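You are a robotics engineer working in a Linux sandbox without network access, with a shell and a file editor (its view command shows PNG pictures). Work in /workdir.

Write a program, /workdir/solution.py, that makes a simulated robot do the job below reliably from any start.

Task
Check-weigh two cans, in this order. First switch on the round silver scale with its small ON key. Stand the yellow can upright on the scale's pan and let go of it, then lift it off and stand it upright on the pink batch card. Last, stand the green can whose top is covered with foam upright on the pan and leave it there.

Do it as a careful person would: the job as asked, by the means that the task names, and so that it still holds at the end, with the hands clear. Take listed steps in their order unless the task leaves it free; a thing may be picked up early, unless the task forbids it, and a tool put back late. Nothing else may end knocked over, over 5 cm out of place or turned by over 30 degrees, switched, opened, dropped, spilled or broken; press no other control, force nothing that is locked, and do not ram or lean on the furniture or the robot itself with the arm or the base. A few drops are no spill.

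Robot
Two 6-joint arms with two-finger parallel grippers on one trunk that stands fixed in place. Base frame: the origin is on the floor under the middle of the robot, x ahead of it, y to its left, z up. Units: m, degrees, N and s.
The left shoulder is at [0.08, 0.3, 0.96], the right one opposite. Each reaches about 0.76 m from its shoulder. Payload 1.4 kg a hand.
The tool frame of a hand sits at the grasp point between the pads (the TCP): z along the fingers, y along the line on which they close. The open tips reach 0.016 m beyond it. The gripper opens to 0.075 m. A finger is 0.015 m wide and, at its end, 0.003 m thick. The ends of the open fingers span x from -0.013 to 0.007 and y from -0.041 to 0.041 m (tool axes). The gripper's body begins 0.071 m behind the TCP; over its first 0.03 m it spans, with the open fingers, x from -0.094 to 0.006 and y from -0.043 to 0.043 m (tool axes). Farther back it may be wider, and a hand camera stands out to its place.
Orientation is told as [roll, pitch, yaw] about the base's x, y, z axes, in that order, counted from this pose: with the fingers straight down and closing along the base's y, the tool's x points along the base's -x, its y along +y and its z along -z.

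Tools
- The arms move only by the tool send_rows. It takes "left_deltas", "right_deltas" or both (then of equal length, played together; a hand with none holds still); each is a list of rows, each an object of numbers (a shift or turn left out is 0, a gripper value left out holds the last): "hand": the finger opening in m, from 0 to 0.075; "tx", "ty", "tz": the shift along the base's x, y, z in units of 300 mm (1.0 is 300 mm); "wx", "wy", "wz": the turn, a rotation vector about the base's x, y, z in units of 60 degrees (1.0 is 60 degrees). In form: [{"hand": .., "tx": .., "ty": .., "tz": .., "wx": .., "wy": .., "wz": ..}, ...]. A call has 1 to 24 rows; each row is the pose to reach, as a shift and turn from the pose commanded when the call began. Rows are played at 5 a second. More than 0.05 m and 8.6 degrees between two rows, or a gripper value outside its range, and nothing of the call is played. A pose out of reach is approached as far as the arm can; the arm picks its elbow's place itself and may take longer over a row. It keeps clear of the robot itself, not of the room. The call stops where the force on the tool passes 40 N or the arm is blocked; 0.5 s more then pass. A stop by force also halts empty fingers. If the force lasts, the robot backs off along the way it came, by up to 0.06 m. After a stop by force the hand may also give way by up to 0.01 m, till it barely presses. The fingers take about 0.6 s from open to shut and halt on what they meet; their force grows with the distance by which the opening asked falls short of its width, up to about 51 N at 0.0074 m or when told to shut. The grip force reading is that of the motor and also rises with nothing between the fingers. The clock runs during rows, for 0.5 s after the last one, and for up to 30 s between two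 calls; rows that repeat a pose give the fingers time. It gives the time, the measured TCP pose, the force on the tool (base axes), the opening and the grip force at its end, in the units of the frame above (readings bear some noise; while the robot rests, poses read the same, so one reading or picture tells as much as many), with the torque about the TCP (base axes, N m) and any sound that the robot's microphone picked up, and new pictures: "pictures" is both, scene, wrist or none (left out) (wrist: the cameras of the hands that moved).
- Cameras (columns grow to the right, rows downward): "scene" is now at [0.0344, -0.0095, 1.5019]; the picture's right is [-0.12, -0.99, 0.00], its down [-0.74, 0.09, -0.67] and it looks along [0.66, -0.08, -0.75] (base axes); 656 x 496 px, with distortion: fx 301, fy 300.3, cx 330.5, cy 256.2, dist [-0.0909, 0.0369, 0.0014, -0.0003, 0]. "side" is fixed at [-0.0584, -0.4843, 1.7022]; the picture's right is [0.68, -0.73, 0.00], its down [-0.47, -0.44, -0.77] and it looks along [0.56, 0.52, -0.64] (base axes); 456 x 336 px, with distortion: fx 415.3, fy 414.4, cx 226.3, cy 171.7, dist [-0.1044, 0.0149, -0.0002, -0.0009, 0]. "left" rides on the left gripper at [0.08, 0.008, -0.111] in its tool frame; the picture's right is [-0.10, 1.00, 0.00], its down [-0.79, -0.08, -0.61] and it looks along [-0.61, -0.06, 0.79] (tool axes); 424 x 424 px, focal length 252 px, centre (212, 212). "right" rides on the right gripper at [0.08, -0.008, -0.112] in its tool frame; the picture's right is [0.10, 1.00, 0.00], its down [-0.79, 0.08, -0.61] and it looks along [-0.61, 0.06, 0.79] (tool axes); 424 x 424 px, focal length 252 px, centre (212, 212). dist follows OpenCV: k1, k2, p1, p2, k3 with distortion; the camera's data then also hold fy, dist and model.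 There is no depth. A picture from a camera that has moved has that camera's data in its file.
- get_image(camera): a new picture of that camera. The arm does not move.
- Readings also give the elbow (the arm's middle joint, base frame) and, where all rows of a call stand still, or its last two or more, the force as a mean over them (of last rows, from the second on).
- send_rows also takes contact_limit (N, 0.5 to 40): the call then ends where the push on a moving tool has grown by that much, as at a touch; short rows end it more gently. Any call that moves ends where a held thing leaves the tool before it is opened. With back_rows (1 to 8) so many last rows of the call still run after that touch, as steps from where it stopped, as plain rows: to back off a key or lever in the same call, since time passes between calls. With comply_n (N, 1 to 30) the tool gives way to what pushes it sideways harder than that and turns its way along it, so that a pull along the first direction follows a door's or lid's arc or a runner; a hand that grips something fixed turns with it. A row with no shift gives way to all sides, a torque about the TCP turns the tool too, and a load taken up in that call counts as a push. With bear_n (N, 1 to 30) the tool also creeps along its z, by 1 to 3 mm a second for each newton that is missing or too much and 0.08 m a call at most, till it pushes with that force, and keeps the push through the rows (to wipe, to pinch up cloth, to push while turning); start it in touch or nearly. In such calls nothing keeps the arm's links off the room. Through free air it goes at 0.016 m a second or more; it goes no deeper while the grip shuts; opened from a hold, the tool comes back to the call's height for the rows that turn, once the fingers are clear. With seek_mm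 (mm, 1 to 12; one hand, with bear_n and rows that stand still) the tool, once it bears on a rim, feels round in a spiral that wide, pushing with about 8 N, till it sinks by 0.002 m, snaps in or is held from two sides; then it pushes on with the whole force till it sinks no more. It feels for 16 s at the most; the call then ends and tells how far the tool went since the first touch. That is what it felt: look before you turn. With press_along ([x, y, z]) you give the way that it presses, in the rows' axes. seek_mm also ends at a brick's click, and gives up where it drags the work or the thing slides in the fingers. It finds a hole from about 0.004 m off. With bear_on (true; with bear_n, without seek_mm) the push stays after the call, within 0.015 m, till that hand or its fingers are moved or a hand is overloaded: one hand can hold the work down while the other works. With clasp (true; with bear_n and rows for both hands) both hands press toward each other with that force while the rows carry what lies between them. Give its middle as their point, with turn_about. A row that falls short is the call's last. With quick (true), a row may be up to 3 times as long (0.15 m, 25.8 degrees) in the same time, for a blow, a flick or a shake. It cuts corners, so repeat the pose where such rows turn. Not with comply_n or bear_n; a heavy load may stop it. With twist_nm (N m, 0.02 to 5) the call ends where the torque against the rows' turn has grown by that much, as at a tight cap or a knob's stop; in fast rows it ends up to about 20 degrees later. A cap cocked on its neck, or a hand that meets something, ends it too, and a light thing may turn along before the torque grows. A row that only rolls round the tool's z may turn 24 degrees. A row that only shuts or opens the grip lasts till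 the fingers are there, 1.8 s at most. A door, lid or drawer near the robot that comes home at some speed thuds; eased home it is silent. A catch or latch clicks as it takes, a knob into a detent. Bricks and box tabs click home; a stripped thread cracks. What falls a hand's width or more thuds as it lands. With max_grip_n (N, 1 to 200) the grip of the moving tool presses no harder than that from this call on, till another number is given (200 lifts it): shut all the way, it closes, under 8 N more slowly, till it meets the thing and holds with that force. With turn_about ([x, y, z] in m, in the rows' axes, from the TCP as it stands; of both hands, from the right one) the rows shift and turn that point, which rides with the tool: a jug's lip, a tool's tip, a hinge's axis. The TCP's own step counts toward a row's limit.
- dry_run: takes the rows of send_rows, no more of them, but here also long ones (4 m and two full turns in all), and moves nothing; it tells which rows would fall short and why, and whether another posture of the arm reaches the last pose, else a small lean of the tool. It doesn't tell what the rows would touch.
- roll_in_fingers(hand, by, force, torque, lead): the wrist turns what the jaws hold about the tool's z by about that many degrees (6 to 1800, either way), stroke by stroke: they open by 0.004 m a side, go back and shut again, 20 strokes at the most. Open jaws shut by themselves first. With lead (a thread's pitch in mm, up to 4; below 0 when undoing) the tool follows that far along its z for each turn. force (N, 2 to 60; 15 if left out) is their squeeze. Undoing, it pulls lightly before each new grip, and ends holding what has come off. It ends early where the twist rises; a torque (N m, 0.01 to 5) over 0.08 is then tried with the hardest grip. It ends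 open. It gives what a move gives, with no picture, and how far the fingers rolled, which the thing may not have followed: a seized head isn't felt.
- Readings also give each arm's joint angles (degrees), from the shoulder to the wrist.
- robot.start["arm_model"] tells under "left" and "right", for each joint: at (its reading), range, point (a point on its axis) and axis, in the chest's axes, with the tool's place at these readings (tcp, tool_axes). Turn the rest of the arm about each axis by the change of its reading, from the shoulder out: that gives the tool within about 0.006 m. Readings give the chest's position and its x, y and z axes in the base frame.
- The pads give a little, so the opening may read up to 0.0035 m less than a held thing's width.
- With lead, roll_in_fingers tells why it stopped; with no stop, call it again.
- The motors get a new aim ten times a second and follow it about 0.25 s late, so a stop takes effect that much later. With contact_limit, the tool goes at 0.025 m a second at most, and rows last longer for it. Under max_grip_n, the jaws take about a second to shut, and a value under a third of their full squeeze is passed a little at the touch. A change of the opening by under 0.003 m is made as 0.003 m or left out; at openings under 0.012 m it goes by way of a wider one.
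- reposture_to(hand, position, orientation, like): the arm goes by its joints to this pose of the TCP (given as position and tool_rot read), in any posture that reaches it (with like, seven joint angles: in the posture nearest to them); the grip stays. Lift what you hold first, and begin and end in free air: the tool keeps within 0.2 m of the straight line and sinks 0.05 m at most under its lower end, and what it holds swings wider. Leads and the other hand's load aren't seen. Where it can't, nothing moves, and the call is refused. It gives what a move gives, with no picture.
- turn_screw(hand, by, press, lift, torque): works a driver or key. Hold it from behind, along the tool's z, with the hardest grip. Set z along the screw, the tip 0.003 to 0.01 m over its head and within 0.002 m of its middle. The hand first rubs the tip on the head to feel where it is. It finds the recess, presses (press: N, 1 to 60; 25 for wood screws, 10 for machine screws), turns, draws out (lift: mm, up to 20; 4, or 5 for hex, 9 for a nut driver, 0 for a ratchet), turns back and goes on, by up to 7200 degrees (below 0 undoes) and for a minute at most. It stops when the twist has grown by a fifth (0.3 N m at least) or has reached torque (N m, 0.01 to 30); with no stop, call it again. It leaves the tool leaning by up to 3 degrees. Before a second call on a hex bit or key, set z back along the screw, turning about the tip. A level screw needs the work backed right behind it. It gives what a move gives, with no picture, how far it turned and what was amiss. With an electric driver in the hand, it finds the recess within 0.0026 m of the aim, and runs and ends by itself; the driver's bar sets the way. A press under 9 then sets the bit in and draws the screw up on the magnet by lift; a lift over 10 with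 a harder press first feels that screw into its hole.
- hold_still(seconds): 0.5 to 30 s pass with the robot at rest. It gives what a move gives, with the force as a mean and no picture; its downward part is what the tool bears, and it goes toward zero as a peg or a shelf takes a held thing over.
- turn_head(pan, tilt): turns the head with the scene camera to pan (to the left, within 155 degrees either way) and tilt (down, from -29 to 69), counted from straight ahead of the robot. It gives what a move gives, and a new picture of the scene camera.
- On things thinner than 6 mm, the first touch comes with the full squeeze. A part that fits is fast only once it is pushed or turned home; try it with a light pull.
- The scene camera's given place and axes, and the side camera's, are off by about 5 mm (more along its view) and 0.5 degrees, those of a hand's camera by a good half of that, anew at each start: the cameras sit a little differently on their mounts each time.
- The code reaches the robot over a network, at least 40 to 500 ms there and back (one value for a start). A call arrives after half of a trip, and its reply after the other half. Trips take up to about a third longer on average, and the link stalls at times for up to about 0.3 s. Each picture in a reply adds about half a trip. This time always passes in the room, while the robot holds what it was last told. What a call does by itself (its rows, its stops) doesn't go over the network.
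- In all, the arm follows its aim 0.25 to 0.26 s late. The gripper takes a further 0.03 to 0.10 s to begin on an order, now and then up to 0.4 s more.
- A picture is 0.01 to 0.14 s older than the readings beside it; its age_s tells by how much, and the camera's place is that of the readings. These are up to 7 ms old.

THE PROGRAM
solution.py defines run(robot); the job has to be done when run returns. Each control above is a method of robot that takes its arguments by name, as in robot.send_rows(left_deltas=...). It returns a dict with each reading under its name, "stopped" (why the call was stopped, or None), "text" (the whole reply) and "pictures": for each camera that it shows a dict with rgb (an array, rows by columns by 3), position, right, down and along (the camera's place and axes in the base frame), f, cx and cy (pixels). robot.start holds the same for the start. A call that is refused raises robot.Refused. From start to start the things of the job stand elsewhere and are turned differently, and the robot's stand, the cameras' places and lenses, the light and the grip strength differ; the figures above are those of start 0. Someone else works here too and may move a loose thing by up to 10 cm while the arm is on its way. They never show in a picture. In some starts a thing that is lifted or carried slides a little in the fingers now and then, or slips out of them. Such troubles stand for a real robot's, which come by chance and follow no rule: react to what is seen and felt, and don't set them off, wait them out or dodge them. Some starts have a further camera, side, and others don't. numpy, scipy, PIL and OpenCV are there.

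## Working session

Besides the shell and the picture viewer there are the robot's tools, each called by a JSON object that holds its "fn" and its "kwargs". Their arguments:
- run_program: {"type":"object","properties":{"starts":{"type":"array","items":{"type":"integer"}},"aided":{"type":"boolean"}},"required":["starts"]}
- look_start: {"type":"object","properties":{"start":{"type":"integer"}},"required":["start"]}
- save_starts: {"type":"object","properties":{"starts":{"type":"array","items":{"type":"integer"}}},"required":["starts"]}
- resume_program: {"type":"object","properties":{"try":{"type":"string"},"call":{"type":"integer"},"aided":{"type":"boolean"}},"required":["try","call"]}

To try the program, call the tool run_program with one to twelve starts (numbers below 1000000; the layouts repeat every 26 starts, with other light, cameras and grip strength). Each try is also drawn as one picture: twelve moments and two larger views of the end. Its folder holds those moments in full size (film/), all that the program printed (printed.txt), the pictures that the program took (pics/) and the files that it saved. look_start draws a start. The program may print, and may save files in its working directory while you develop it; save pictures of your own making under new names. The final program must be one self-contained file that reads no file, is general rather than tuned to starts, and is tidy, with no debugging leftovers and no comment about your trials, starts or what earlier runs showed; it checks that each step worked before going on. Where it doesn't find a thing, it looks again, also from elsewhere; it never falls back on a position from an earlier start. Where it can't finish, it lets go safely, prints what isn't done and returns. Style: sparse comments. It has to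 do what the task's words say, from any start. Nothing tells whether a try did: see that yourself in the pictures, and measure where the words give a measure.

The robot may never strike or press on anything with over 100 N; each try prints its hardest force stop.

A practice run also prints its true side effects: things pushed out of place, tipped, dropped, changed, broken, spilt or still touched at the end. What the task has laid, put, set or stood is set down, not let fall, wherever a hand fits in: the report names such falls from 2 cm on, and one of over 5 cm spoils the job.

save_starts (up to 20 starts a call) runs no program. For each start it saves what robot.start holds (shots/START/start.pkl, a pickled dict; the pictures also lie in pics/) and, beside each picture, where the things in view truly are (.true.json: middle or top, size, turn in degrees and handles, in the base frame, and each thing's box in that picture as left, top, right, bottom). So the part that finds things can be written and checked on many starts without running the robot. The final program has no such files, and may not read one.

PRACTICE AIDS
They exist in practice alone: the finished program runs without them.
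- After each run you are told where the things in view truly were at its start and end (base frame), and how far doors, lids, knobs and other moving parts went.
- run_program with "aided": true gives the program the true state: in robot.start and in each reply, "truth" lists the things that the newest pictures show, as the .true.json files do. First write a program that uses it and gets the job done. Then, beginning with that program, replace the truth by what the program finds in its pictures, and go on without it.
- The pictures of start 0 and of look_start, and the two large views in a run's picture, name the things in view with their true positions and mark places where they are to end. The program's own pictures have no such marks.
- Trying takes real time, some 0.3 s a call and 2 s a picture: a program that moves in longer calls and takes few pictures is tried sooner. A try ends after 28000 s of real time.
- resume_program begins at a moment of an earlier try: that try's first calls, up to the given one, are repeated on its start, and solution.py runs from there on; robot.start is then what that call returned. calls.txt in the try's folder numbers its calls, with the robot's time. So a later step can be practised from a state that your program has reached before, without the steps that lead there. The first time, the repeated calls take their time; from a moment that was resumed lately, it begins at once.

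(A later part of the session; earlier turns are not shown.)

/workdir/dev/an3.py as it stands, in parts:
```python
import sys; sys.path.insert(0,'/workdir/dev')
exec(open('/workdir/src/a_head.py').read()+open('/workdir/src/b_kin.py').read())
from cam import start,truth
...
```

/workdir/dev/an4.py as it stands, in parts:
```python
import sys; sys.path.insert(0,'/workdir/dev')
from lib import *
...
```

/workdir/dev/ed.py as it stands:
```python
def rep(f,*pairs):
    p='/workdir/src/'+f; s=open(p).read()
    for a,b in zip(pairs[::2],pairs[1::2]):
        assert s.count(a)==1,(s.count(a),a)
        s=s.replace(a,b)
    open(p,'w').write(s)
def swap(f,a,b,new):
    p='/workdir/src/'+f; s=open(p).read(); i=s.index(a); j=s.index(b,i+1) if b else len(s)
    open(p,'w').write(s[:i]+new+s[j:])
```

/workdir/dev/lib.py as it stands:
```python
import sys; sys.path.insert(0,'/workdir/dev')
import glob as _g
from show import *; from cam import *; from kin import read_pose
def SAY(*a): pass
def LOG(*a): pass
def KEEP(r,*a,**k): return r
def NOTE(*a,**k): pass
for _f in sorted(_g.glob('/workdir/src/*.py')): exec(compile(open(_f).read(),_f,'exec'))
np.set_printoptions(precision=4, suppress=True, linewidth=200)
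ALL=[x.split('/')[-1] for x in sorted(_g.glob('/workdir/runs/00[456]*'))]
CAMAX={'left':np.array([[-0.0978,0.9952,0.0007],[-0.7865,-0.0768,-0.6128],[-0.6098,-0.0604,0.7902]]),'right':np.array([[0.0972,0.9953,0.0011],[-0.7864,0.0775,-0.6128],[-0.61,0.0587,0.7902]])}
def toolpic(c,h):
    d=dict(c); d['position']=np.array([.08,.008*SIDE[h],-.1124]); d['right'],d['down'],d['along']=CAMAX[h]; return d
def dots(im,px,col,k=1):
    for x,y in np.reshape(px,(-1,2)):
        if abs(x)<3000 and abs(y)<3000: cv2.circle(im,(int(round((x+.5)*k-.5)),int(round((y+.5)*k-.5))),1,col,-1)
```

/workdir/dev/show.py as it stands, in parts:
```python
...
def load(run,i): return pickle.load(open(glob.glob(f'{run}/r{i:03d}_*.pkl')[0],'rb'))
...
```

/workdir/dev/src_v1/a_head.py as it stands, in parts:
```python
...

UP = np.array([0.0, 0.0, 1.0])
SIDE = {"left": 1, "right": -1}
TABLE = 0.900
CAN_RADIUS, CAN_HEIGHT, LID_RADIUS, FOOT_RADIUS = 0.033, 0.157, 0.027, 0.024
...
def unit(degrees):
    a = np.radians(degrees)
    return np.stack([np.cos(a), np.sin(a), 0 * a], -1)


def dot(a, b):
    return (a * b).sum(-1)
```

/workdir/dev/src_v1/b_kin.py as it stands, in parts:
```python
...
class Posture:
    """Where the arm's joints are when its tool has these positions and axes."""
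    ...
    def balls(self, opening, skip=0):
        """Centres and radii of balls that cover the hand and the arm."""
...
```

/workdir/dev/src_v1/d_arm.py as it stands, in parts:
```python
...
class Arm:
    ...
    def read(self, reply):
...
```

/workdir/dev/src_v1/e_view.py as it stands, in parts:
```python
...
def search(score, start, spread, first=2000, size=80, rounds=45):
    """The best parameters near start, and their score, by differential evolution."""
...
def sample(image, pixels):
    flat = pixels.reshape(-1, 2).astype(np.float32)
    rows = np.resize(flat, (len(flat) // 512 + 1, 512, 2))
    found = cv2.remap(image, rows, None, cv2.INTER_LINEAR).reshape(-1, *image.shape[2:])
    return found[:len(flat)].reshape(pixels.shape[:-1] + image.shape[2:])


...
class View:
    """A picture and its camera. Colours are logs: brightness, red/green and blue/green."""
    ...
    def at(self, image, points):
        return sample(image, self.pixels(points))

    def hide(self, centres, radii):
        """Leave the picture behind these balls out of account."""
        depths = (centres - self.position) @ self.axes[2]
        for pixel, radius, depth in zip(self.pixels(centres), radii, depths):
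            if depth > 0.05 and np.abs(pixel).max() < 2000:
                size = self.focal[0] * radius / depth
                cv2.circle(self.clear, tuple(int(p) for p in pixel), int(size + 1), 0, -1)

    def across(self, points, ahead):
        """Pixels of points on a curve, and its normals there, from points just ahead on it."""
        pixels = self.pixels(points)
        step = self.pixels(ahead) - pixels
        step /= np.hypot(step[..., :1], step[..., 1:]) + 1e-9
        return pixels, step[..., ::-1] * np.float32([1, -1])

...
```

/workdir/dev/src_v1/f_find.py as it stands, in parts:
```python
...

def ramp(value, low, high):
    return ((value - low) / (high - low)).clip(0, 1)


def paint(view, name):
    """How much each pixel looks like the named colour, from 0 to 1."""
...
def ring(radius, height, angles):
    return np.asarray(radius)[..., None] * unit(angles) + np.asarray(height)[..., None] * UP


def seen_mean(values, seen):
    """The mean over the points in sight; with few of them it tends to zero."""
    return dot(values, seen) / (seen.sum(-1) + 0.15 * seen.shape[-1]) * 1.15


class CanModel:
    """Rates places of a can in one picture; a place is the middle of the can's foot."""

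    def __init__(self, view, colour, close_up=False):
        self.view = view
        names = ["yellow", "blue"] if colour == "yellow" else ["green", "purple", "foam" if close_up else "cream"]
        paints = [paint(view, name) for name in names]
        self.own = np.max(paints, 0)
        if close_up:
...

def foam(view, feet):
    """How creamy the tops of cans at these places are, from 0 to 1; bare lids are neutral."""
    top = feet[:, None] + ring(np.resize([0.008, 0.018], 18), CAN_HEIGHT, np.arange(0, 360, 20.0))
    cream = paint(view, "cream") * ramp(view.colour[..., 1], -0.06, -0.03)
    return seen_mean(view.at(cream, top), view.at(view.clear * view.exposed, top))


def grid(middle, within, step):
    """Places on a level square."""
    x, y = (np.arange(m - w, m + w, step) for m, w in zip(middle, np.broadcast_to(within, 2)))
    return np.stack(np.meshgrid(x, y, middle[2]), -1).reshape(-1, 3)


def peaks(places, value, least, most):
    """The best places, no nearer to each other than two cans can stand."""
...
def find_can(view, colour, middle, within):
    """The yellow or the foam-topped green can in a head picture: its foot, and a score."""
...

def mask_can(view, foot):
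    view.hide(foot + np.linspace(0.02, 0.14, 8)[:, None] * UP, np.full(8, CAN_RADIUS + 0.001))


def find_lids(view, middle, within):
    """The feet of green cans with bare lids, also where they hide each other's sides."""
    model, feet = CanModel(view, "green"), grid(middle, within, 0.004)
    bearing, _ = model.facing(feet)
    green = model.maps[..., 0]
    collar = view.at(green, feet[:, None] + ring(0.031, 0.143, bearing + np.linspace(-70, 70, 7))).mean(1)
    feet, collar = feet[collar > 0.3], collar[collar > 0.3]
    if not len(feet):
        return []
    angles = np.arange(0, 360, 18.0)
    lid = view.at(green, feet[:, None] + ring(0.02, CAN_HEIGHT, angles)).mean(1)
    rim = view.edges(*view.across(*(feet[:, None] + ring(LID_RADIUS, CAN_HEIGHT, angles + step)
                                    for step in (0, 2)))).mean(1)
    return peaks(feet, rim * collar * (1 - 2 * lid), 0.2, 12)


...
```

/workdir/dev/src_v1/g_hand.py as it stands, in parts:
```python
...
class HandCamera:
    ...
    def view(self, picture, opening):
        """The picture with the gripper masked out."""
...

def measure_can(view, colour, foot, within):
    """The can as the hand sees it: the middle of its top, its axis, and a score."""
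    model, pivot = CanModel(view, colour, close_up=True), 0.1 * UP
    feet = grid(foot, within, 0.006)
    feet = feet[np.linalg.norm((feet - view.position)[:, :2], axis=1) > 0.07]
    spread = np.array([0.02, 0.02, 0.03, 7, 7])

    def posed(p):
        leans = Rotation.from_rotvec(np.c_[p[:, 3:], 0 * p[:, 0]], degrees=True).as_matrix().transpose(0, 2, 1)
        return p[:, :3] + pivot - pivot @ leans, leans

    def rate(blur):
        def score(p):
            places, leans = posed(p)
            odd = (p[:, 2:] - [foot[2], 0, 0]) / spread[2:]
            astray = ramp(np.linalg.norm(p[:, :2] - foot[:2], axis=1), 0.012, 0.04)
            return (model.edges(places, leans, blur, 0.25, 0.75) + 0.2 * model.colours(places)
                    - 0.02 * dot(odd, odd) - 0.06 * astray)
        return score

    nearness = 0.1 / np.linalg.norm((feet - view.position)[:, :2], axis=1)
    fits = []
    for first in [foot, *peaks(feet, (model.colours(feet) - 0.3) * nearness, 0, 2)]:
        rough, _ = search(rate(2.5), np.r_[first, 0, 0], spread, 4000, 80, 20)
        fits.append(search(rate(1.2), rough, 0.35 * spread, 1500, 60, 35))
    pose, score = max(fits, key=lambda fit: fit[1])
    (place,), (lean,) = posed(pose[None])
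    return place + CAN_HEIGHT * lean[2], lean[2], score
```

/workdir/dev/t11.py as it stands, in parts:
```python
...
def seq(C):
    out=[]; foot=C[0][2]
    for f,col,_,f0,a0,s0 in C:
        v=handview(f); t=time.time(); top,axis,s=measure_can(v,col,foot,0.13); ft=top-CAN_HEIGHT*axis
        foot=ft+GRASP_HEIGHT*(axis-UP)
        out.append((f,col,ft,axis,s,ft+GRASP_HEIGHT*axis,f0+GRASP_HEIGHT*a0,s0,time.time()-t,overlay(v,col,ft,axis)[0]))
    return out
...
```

```bash
cd /workdir/dev && (python3 t11.py 018_start8 020_start2 020_start24 > /tmp/t11_old.txt 2>&1; tail -3 /tmp/t11_old.txt) && cat > /tmp/e.py <<'E'
import sys; sys.path.insert(0,'/workdir/dev')
from ed import *
swap('f_find.py','class CanModel:','def foam(','''def tipped(axes):
    """Frames, as rows, whose third axis is tipped from straight up to these axes."""
    angles = np.arccos(axes[..., 2:].clip(-1, 1))
    return Rotation.from_rotvec(np.cross(axes, UP) / np.sinc(angles / np.pi)).as_matrix()


class CanModel:
    """Rates places of a can in one picture, given by the middle of its foot and its frame."""

    def __init__(self, view, colour, close_up=False):
        self.view = view
        names = ["yellow", "blue"] if colour == "yellow" else ["green", "purple", "foam" if close_up else "cream"]
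        paints = [paint(view, name) for name in names]
        self.own = np.max(paints, 0)
        if close_up:
            self.own = cv2.morphologyEx(cv2.medianBlur(self.own, 3), cv2.MORPH_CLOSE, np.ones((9, 9)))
        self.maps = np.dstack([paints[0], self.own, view.clear])

    def facing(self, feet, frames=UPRIGHT):
        """The camera's bearing from the can, half the angle of the side that it sees, and its height."""
        x, y, z = np.moveaxis(frames @ (self.view.position - feet)[..., None], 1, 0)
        return np.degrees(np.arctan2(y, x)), np.degrees(np.arccos(CAN_RADIUS / np.hypot(x, y).clip(0.04))), z

    def colours(self, feet, frames=UPRIGHT):
        """The share of the can's colours on its side, less that beside it."""
        bearing, half, _ = self.facing(feet, frames)
        turn, height = (a.ravel() for a in np.meshgrid(np.linspace(-0.75, 0.75, 5),
                                                       np.linspace(0.02, 0.135, 6)))
        side = feet[:, None] + ring(CAN_RADIUS, height, bearing + half * turn) @ frames
        main, own, seen = np.moveaxis(self.view.at(self.maps, side), -1, 0)
        beside = feet[:, None] + ring(0.043, height[::2], bearing + half * np.resize([1, -1], 15)) @ frames
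        spill = self.view.at(self.own, beside).mean(1)
        return seen_mean(own, seen) * ramp(seen_mean(main, seen), 0, 0.1) - 0.4 * spill

    def outline(self, feet, frames):
        """Points round the can's outline, and points just ahead of them."""
        bearing, half, height = self.facing(feet, frames)
        heights, arc = np.linspace(0.012, 0.14, 16), np.linspace(-60, 60, 8)
        lid, base = height > 0.2, height < 0
        return [feet[:, None] + np.concatenate([
            ring(CAN_RADIUS, heights + step / 1000, bearing + half),
            ring(CAN_RADIUS, heights - step / 1000, bearing - half),
            ring(LID_RADIUS + 0.001, CAN_HEIGHT, bearing + arc + np.where(lid, 180 + step, -step)),
            ring(CAN_RADIUS - 0.002, 0.004, bearing + arc + np.where(base, 180 - step, step))], 1) @ frames
            for step in (0, 2)]

    def edges(self, feet, frames=UPRIGHT, blur=1.0, fill=0.15, spill=0.3):
        pixels, normals = self.view.across(*self.outline(feet, frames))
        outside, inside = (sample(self.own, pixels + way * 2.5 * blur * normals) for way in (-1, 1))
        clarity = 0.7 * self.view.edges(pixels, normals, blur) + fill * inside - spill * outside
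        return seen_mean(clarity, sample(self.view.clear, pixels))


''')
rep('a_head.py','UP = np.array([0.0, 0.0, 1.0])','UP, UPRIGHT = np.array([0.0, 0.0, 1.0]), np.eye(3)')
rep('f_find.py','bearing, _ = model.facing(feet)','bearing, _, _ = model.facing(feet)')
swap('f_find.py','def mask_can(','def find_lids','''def find_fallen_can(view, colour, stood):
    """A can on its side in a head picture: its foot, its axis and a score.
    It has fallen away from where it stood, so the end nearer to that place is its foot."""
    model = CanModel(view, colour)

    def posed(p):
        axes = unit(p[:, 2])
        axes *= np.where(dot(axes[:, :2], p[:, :2] - stood[:2]) < 0, -1, 1)[:, None]
        return np.c_[p[:, :2], np.full(len(p), TABLE + CAN_RADIUS)] - CAN_HEIGHT / 2 * axes, tipped(axes)

    rough, _ = search(lambda p: model.colours(*posed(p)), np.r_[stood[:2], 0], np.array([0.25, 0.25, 90]),
                      15000, 40, 15)
    pose, score = search(lambda p: model.edges(*posed(p)) + 0.3 * model.colours(*posed(p)), rough,
                         np.array([0.025, 0.025, 15]), 2500, 30, 20)
    (foot,), (frame,) = posed(pose[None])
    return foot, frame[2], score


def along_can(foot, axis, count):
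    return foot + np.linspace(0.02, 0.14, count)[:, None] * axis


def mask_can(view, foot, axis=UP):
    view.hide(along_can(foot, axis, 8), np.full(8, CAN_RADIUS + 0.001))


''')
swap('g_hand.py','def measure_can(',None,'''def measure_can(view, colour, foot, axis, within):
    """The can as the hand sees it: the middle of its top, its axis, and a score."""
    model, frame = CanModel(view, colour, close_up=True), tipped(axis)
    feet = grid(foot, within, 0.006)
    distance = np.linalg.norm(np.cross(feet - view.position, axis), axis=1)
    feet, distance = feet[distance > 0.07], distance[distance > 0.07]
    spread = np.array([0.02, 0.02, 0.03, 7, 7])

    def posed(p):
        frames = Rotation.from_rotvec(np.c_[-p[:, 3:], 0 * p[:, 0]], degrees=True).as_matrix() @ frame
        return p[:, :3] + 0.1 * (axis - frames[:, 2]), frames

    def rate(blur):
        def score(p):
            places, frames = posed(p)
            odd = (p[:, 2:] - [foot[2], 0, 0]) / spread[2:]
            astray = ramp(np.linalg.norm(p[:, :2] - foot[:2], axis=1), 0.012, 0.04)
            return (model.edges(places, frames, blur, 0.25, 0.75) + 0.2 * model.colours(places, frames)
                    - 0.02 * dot(odd, odd) - 0.06 * astray)
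        return score

    fits = []
    for first in [foot, *peaks(feet, (model.colours(feet, frame) - 0.3) / distance, 0, 2)]:
        rough, _ = search(rate(2.5), np.r_[first, 0, 0], spread, 4000, 80, 20)
        fits.append(search(rate(1.2), rough, 0.35 * spread, 1500, 60, 35))
    pose, score = max(fits, key=lambda fit: fit[1])
    (place,), ((_, _, lean),) = posed(pose[None])
    return place + CAN_HEIGHT * lean, lean, score
''')
E
python3 /tmp/e.py; sed -i 's/measure_can(v,col,foot,0.13)/measure_can(v,col,foot,UP,0.13)/' t11.py; cat v6.py | head -30
```

```text
020_start24 r023 y s [0.83, 0.78, 0.74] z 894 d [-2, -2, -3] [0, 0, -1] old-new [1, 0, 0] lean [1.5, 1.1, 4.4]
020_start24 r030 g s [0.63, 0.62, 0.7] z 914 d [-2, 1, -1] [-3, -1, -1] old-new [0, 0, 0] lean [1.2, 2.1, 1.9]
0.35153125799619234
from d1 import *
def cases(run):
    """(file, colour, prior foot, logged foot, score)"""
    out=[]; col=None; last=None
    for l in open(run+'/log.txt'):
        if l.startswith('== move'):
            col=l.split()[2]; g=np.array(re.search(r'\[(.*?)\]',l).group(1).split(),float); foot=g[:3]-GRASP_HEIGHT*UP
        m=re.match(r'   pic (\d+)',l)
        if m: last=glob.glob(run+'/r%03d_*'%int(m.group(1)))[0]
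        if l.startswith('can ['):
            v=[np.array(x.split(),float) for x in re.findall(r'\[(.*?)\]',l)]
            out.append((last,col,foot.copy(),v[0],v[1],float(l.split(']')[2].split()[0])))
            foot=np.r_[v[2][:2],foot[2]]
    return out
def overlay(v,col,foot,axis,k=1):
    m=CanModel(v,col,True); im=np.ascontiguousarray(v.rgb.astype(np.uint8)[:300,:,::-1])
    lean=Rotation.from_rotvec(np.cross(UP,axis)).as_matrix().T
    pts=m.outline(foot[None])[0]@lean+foot
    dots(im,v.pixels(pts),(0,0,255))
    own=(np.dstack([m.own]*3)*255*(0.5+0.5*v.clear[...,None])).astype(np.uint8)[:300].copy(); dots(own,v.pixels(pts),(0,0,255))
    return im,own
if __name__=='__main__':
    C=[c for c in cases('/workdir/runs/'+sys.argv[1]) if c[1]==sys.argv[2]]
    C=[C[int(i)] for i in sys.argv[3:]]
    a,b=zip(*[overlay(handview(f),col,foot,axis) for f,col,_,foot,axis,s in C])
    sheet(list(a)+list(b),len(a),'/workdir/pics/v5.png',1500)
```

```bash
cd /workdir/dev && python3 - <<'E'
s=open('v6.py').read()
s=s.replace("""    lean=Rotation.from_rotvec(np.cross(UP,axis)).as_matrix().T
    pts=m.outline(foot[None])[0]@lean+foot
""","    pts=m.outline(foot[None],tipped(axis))[0]\n")
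open('v6.py','w').write(s)
E
python3 t11.py 018_start8 020_start2 020_start24 > /tmp/t11_new.txt 2>&1; paste <(cut -c1-50 /tmp/t11_old.txt) <(cut -c20-140 /tmp/t11_new.txt) | head -24; cat d1.py | head -20
cat > u2.py <<'E'
from d1 import *
import time
def headview(f):
    d=pickle.load(open(f,'rb')); v=View(d['pictures']['scene'])
    for h,a in d['arms'].items():
        c,r=Posture(h,a['position'],a['axes']).balls(a['opening']); v.hide(c,r+.006)
    return v,d
if __name__=='__main__':
  for k in range(33,41):
    v,d=headview(f'/workdir/runs/020_start25/r{k:03d}_scene.pkl'); t=time.time()
    print(k,find_fallen_can(v,'green',np.array([.527,.303,.9])),round(time.time()-t,2),'| up',find_can(v,'green',np.array([.527,.303,.9]),.16),'| Y',find_fallen_can(v,'yellow',np.array([.69,.06,.9]))[2].round(2),find_can(v,'yellow',np.array([.69,.06,.9]),.16)[1].round(2))
E
python3 u2.py
```

```text
018_start8 r009 y s [0.87, 0.82, 0.77] z 914 d [1,	 [0.89, 0.88, 0.83] z 915 d [3, 4, 1] [3, 0, 1] old-new [0, 0, 0] lean [5.8, 5.8, 4.9]
018_start8 r016 y s [0.85, 0.84, 0.84] z 941 d [1,	 [0.9, 0.88, 0.87] z 942 d [0, 3, -3] [-3, 0, -1] old-new [-3, 2, -1] lean [5.2, 5.6, 5.4]
018_start8 r023 g s [0.6, 0.64, 0.6] z 917 d [-2, 	 [0.63, 0.67, 0.64] z 917 d [-1, 2, 5] [-2, -2, 3] old-new [0, 0, 0] lean [2.0, 6.9, 2.1]
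020_start2 r012 y s [0.82, 0.85, 0.81] z 938 d [-2	 [0.82, 0.85, 0.81] z 936 d [-2, -1, 6] [-3, 1, 2] old-new [0, -1, 2] lean [5.6, 6.5, 3.5]
020_start2 r017 y s [0.82, 0.86, 0.79] z 937 d [-5	 [0.82, 0.86, 0.8] z 934 d [0, -2, 8] [-1, -1, 5] old-new [1, -1, 2] lean [5.2, 6.3, 5.6]
020_start2 r024 y s [0.8, 0.87, 0.8] z 974 d [-1, 	 [0.83, 0.88, 0.81] z 975 d [-3, 1, 2] [1, 0, 2] old-new [0, 0, 0] lean [6.5, 2.2, 3.9]
020_start2 r031 g s [0.69, 0.68, 0.62] z 933 d [2,	 [0.68, 0.68, 0.61] z 933 d [2, 0, 11] [6, 1, 5] old-new [0, 0, 0] lean [3.4, 0.9, 5.1]
020_start21 r009 y s [0.76, 0.75, 0.76] z 906 d [4	s [0.83, 0.8, 0.79] z 908 d [2, 11, 0] [3, 3, 1] old-new [-1, 0, -2] lean [6.3, 6.8, 7.5]
020_start21 r016 y s [0.81, 0.75, 0.71] z 949 d [1	s [0.85, 0.78, 0.75] z 950 d [1, 4, -6] [1, 1, -1] old-new [0, 0, 0] lean [4.6, 4.3, 4.5]
020_start21 r023 g s [0.62, 0.61, 0.62] z 912 d [-	s [0.66, 0.66, 0.64] z 914 d [-6, 2, -8] [-4, 1, -5] old-new [-2, -1, -2] lean [4.0, 3.5, 4.9]
020_start23 r009 y s [0.83, 0.8, 0.78] z 906 d [1,	s [0.87, 0.82, 0.8] z 907 d [1, 3, -1] [0, -1, -1] old-new [-1, 0, 0] lean [4.6, 4.3, 3.9]
020_start23 r016 y s [0.85, 0.84, 0.81] z 936 d [0	s [0.86, 0.87, 0.82] z 932 d [3, 2, 1] [1, -1, 3] old-new [2, -2, 4] lean [4.3, 4.3, 4.9]
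020_start23 r023 g s [0.76, 0.73, 0.66] z 891 d [2	s [0.79, 0.75, 0.68] z 891 d [2, 2, -3] [2, 0, -1] old-new [0, 0, 0] lean [3.6, 4.3, 4.2]
020_start23 r029 g s [0.64, 0.62, 0.66] z 905 d [1	s [0.66, 0.64, 0.65] z 905 d [1, 5, 3] [-3, -1, 2] old-new [0, 0, 0] lean [4.2, 3.5, 4.4]
020_start24 r009 y s [0.77, 0.72, 0.89] z 915 d [-	s [0.76, 0.7, 0.88] z 915 d [-10, -1, -3] [-11, -3, -3] old-new [0, 0, 0] lean [1.9, 2.7, 2.6]
020_start24 r016 y s [0.93, 0.91, 0.9] z 941 d [4,	s [0.95, 0.95, 0.92] z 941 d [4, -2, -5] [0, -2, -1] old-new [0, 0, -1] lean [2.5, 2.3, 2.5]
020_start24 r023 y s [0.83, 0.78, 0.74] z 894 d [-	s [0.83, 0.79, 0.74] z 894 d [-1, -2, -3] [1, 0, -1] old-new [1, 0, 0] lean [1.5, 3.3, 4.0]
020_start24 r030 g s [0.63, 0.62, 0.7] z 914 d [-2	s [0.63, 0.61, 0.7] z 914 d [-2, 0, -1] [-4, -2, -2] old-new [0, 0, 0] lean [1.5, 2.9, 1.5]
020_start25 r009 y s [0.88, 0.87, 0.86] z 910 d [1	s [0.9, 0.88, 0.88] z 910 d [14, -4, 8] [3, -1, 2] old-new [0, 0, 0] lean [4.4, 3.4, 3.6]
020_start25 r014 y s [0.89, 0.89, 0.87] z 911 d [1	s [0.9, 0.9, 0.89] z 911 d [11, -4, 6] [4, -2, 3] old-new [1, 0, 0] lean [4.1, 3.8, 4.3]
020_start25 r021 y s [0.85, 0.84, 0.82] z 923 d [6	s [0.86, 0.85, 0.85] z 928 d [2, -4, -4] [-2, -2, -3] old-new [-3, 1, -5] lean [1.6, 1.7, 4.8]
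020_start25 r029 g s [0.69, 0.65, 0.59] z 907 d [2	s [0.71, 0.67, 0.61] z 906 d [2, -4, 5] [0, -2, 2] old-new [1, 0, 1] lean [2.3, 2.9, 2.7]
020_start24 r009 y s [0.77, 0.72, 0.89] z 915 d [-	s [0.76, 0.7, 0.88] z 915 d [-10, -1, -3] [-11, -3, -3] old-new [0, 0, 0] lean [1.9, 2.7, 2.6]
020_start24 r016 y s [0.93, 0.91, 0.9] z 941 d [4,	s [0.95, 0.95, 0.92] z 941 d [4, -2, -5] [0, -2, -1] old-new [0, 0, -1] lean [2.5, 2.3, 2.5]
from lib import *
import pickle,glob,re
def handview(f):
    d=pickle.load(open(f,'rb')); h=list(d['pictures'])[0]; a=d['arms'][h]
    cam=HandCamera(toolpic(d['pictures'][h],h),np.zeros(3),np.eye(3)); cam.shift=a['shift']; cam.sureness=9
    return cam.view(d['pictures'][h],a["opening"])
if __name__=='__main__':
  rows=[]
  for r in sorted(glob.glob('/workdir/runs/01[0]*'))+['/workdir/runs/009_start0']:
    log=open(r+'/log.txt').read()
    sc=np.array(re.findall(r'search scale \[(.*?)\]',log)[-1].split(),float)
    key=np.array(re.findall(r'key \[(.*?)\]',log)[-1].split(),float)
    sc[:2]+=(key-flat(ON_KEY[None]+TABLE*UP,sc[None])[0,0])[:2]
    row=[]
    i0=[int(f.split('/')[-1][1:4]) for f in sorted(glob.glob(r+'/r0*_*.pkl')) if 'scene' not in f][2]
    for i in range(i0,i0+4):
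        v=handview(glob.glob(r+'/r%03d_*'%i)[0])
        k,pts,s=measure_scale(v,sc,0.02)
        M=ScaleModel(v).points
        A=np.linalg.lstsq(np.c_[M,np.ones(len(M))],pts,rcond=None)[0]
33 (array([0.543 , 0.3137, 0.933 ]), array([ 0.7387, -0.674 ,  0.    ]), np.float32(0.6077866)) 0.12 | up (None, 0.0) | Y 0.7 0.71
34 (array([0.5467, 0.3012, 0.933 ]), array([ 0.7801, -0.6256,  0.    ]), np.float32(0.6072448)) 0.12 | up (None, 0.0) | Y 0.69 0.71
35 (array([0.548 , 0.3002, 0.933 ]), array([ 0.7772, -0.6293,  0.    ]), np.float32(0.628212)) 0.12 | up (None, 0.0) | Y 0.71 0.72
36 (array([0.5462, 0.3011, 0.933 ]), array([ 0.7875, -0.6163,  0.    ]), np.float32(0.6120076)) 0.11 | up (None, 0.0) | Y 0.67 0.71
37 (array([0.5468, 0.299 , 0.933 ]), array([ 0.7869, -0.6171,  0.    ]), np.float32(0.62556744)) 0.12 | up (None, 0.0) | Y 0.69 0.71
38 (array([0.5484, 0.2991, 0.933 ]), array([ 0.7935, -0.6086,  0.    ]), np.float32(0.62753195)) 0.12 | up (None, 0.0) | Y 0.71 0.72
39 (array([0.5447, 0.2986, 0.933 ]), array([ 0.7941, -0.6078,  0.    ]), np.float32(0.6318171)) 0.12 | up (None, 0.0) | Y 0.71 0.74
40 (array([0.5398, 0.3057, 0.933 ]), array([ 0.7782, -0.628 ,  0.    ]), np.float32(0.6192003)) 0.12 | up (None, 0.0) | Y 0.69 0.7
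```

```bash
cd /workdir/dev && cat > /tmp/e.py <<'E'
import sys; sys.path.insert(0,'/workdir/dev')
from ed import *
rep('f_find.py','''def along_can(''','''def painted_end(view, colour, foot, axis):
    """How much of the can's paint shows where its bare end should face the camera, from 0 to 1."""
    end = CAN_HEIGHT * ((view.position - foot) @ axis > CAN_HEIGHT / 2)
    disc = foot + ring(np.resize([0.006, 0.016], 18), end, np.arange(0, 360, 20.0)) @ tipped(axis)
    return view.at(np.maximum(*(paint(view, name) for name in PAINTS[colour])), disc).mean()


def along_can(''',
'''        names = ["yellow", "blue"] if colour == "yellow" else ["green", "purple", "foam" if close_up else "cream"]
        paints = [paint(view, name) for name in names]
''','''        foamy = ["foam" if close_up else "cream"] if colour == "green" else []
        paints = [paint(view, name) for name in PAINTS[colour] + foamy]
''','''def ramp(''','''PAINTS = {"yellow": ["yellow", "blue"], "green": ["green", "purple"]}


def ramp(''')
E
python3 /tmp/e.py; cat > u3.py <<'E'
from u2 import *
from multiprocessing import Pool
def one(f):
    v,d=headview(f); out=[]
    if max(abs(a['position'][1]) for a in d['arms'].values())<.4 or min(abs(a['position'][1]) for a in d['arms'].values())<.4: return out
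    for t in d.get('truth') or []:
        c={'pilsner can':'yellow','foamy dark ale can':'green'}.get(t['name'])
        if not c: continue
        foot=np.array(t['centre'])-.078*UP
        if t['tilt']>45: foot[2]=.9
        u,s=find_can(v,c,foot,.16 if foot[2]<.92 else .045); fo,ax,fs=find_fallen_can(v,c,foot)
        out.append((c,t['tilt'],float(s),float(painted_end(v,c,u,UP)) if u is not None else 0,float(fs),float(painted_end(v,c,fo,ax)),f[14:]))
    return out
if __name__=='__main__':
    F=[f for p in sys.argv[1:] for f in sorted(glob.glob('/workdir/runs/'+p+'*/r*_scene.pkl'))]
    with Pool(2) as P: R=[x for o in P.map(one,F) for x in o]
    for c in ('yellow','green'):
      for ly in (0,1):
        S=[r for r in R if r[0]==c and (r[1]>45)==ly]
        if not S: continue
        A=np.array([r[2:6] for r in S]); m=A[:,2]-.3*A[:,3]-A[:,0]+.3*A[:,1]
        print(c,ly,len(S),'up',np.percentile(A[:,0],[0,50,100]).round(2),'end',np.percentile(A[:,1],[0,50,100]).round(2),'fallen',np.percentile(A[:,2],[0,50,100]).round(2),'end',np.percentile(A[:,3],[0,5,50,100]).round(2),'margin',np.percentile(m,[0,50,95,100]).round(2))
        for i in np.argsort(m*(1 if ly else -1))[:3]: print('    ',np.round(S[i][2:6],2),S[i][6])
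E
time python3 u3.py 017 018 020
```

```text
yellow 0 174 up [0.58 0.68 0.78] end [0. 0. 0.] fallen [0.45 0.65 0.83] end [0.   0.12 0.86 1.  ] margin [-0.46 -0.28 -0.08 -0.02]
     [0.66 0.   0.74 0.32] 020_start21/r014_scene.pkl
     [0.66 0.   0.74 0.34] 020_start21/r015_scene.pkl
     [0.63 0.   0.69 0.34] 018_start8/r014_scene.pkl
green 0 166 up [0.   0.62 0.73] end [0. 0. 0.] fallen [0.45 0.58 0.68] end [0.09 0.22 0.67 0.99] margin [-0.44 -0.23 -0.12  0.55]
     [0.   0.   0.6  0.17] 017_start12/r008_scene.pkl
     [0.   0.   0.6  0.23] 017_start12/r003_scene.pkl
     [0.54 0.   0.59 0.21] 017_start12/r002_scene.pkl
green 1 8 up [0. 0. 0.] end [0. 0. 0.] fallen [0.61 0.62 0.63] end [0. 0. 0. 0.] margin [0.61 0.62 0.63 0.63]
     [0.   0.   0.61 0.  ] 020_start25/r034_scene.pkl
     [0.   0.   0.61 0.  ] 020_start25/r033_scene.pkl
     [0.   0.   0.61 0.  ] 020_start25/r036_scene.pkl
real	0m35.555s
user	1m6.008s
sys	0m3.493s
```

```bash
cd /workdir/dev && grep -E "see green|pic .* scene" ../runs/017_start12/log.txt | head -12; cat ../runs/0{17,18,20,21}*/log.txt | grep "see green" | awk '{print $NF}' | sort -n | uniq -c | head -14 | tr '\n' ' '; python3 - <<'E'
from u2 import *
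ims=[]
for k in (2,3,8):
    v,d=headview(f'/workdir/runs/017_start12/r{k:03d}_scene.pkl')
    foot=[np.array(t['centre'])-.078*UP for t in d['truth'] if t['name'].startswith('foamy')][0]
    px=v.pixels(foot+.08*UP).astype(int); s=np.s_[px[1]-45:px[1]+45,px[0]-45:px[0]+45]
    ims.append(np.vstack([d['pictures']['scene']['rgb'][s][...,::-1],np.dstack([paint(v,n)[s]*255 for n in ('cream','green','purple')]).astype(np.uint8)]))
    feet=grid(foot,.02,.004); m=CanModel(v,'green'); print(foot,foam(v,feet).max(),m.colours(feet).max(),find_can(v,'green',foot,.16))
cv2.imwrite('t.png',cv2.resize(np.hstack(ims),None,fx=4,fy=4,interpolation=cv2.INTER_NEAREST))
E
```

```text
   pic 2 scene 
   pic 3 scene 
   pic 8 scene 
  see green [0.5176 0.1739 0.9   ] 0.67 None 0.0
   pic 16 scene 
  see green [0.5134 0.1767 0.9   ] 0.69 None 0.0
   pic 24 scene 
  see green [0.5171 0.1768 0.9   ] 0.69 None 0.0
   pic 32 scene 
  see green [ 0.5919 -0.223   0.9   ] 0.58 [ 0.5583 -0.2099  0.934 ] 0.66
     38 0.0       1 0.44       1 0.52       1 0.53       4 0.54      10 0.55      20 0.56      11 0.57      11 0.58      10 0.59       6 0.6       6 0.61      19 0.62      16 0.63 [0.512 0.171 0.9  ] 0.99999994 0.71629864 (array([0.5105, 0.1748, 0.9   ]), np.float32(0.54144335))
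[0.512 0.171 0.9  ] 0.99999994 0.68476504 (None, 0.0)
[0.512 0.171 0.9  ] 0.99999994 0.6881549 (None, 0.0)
```

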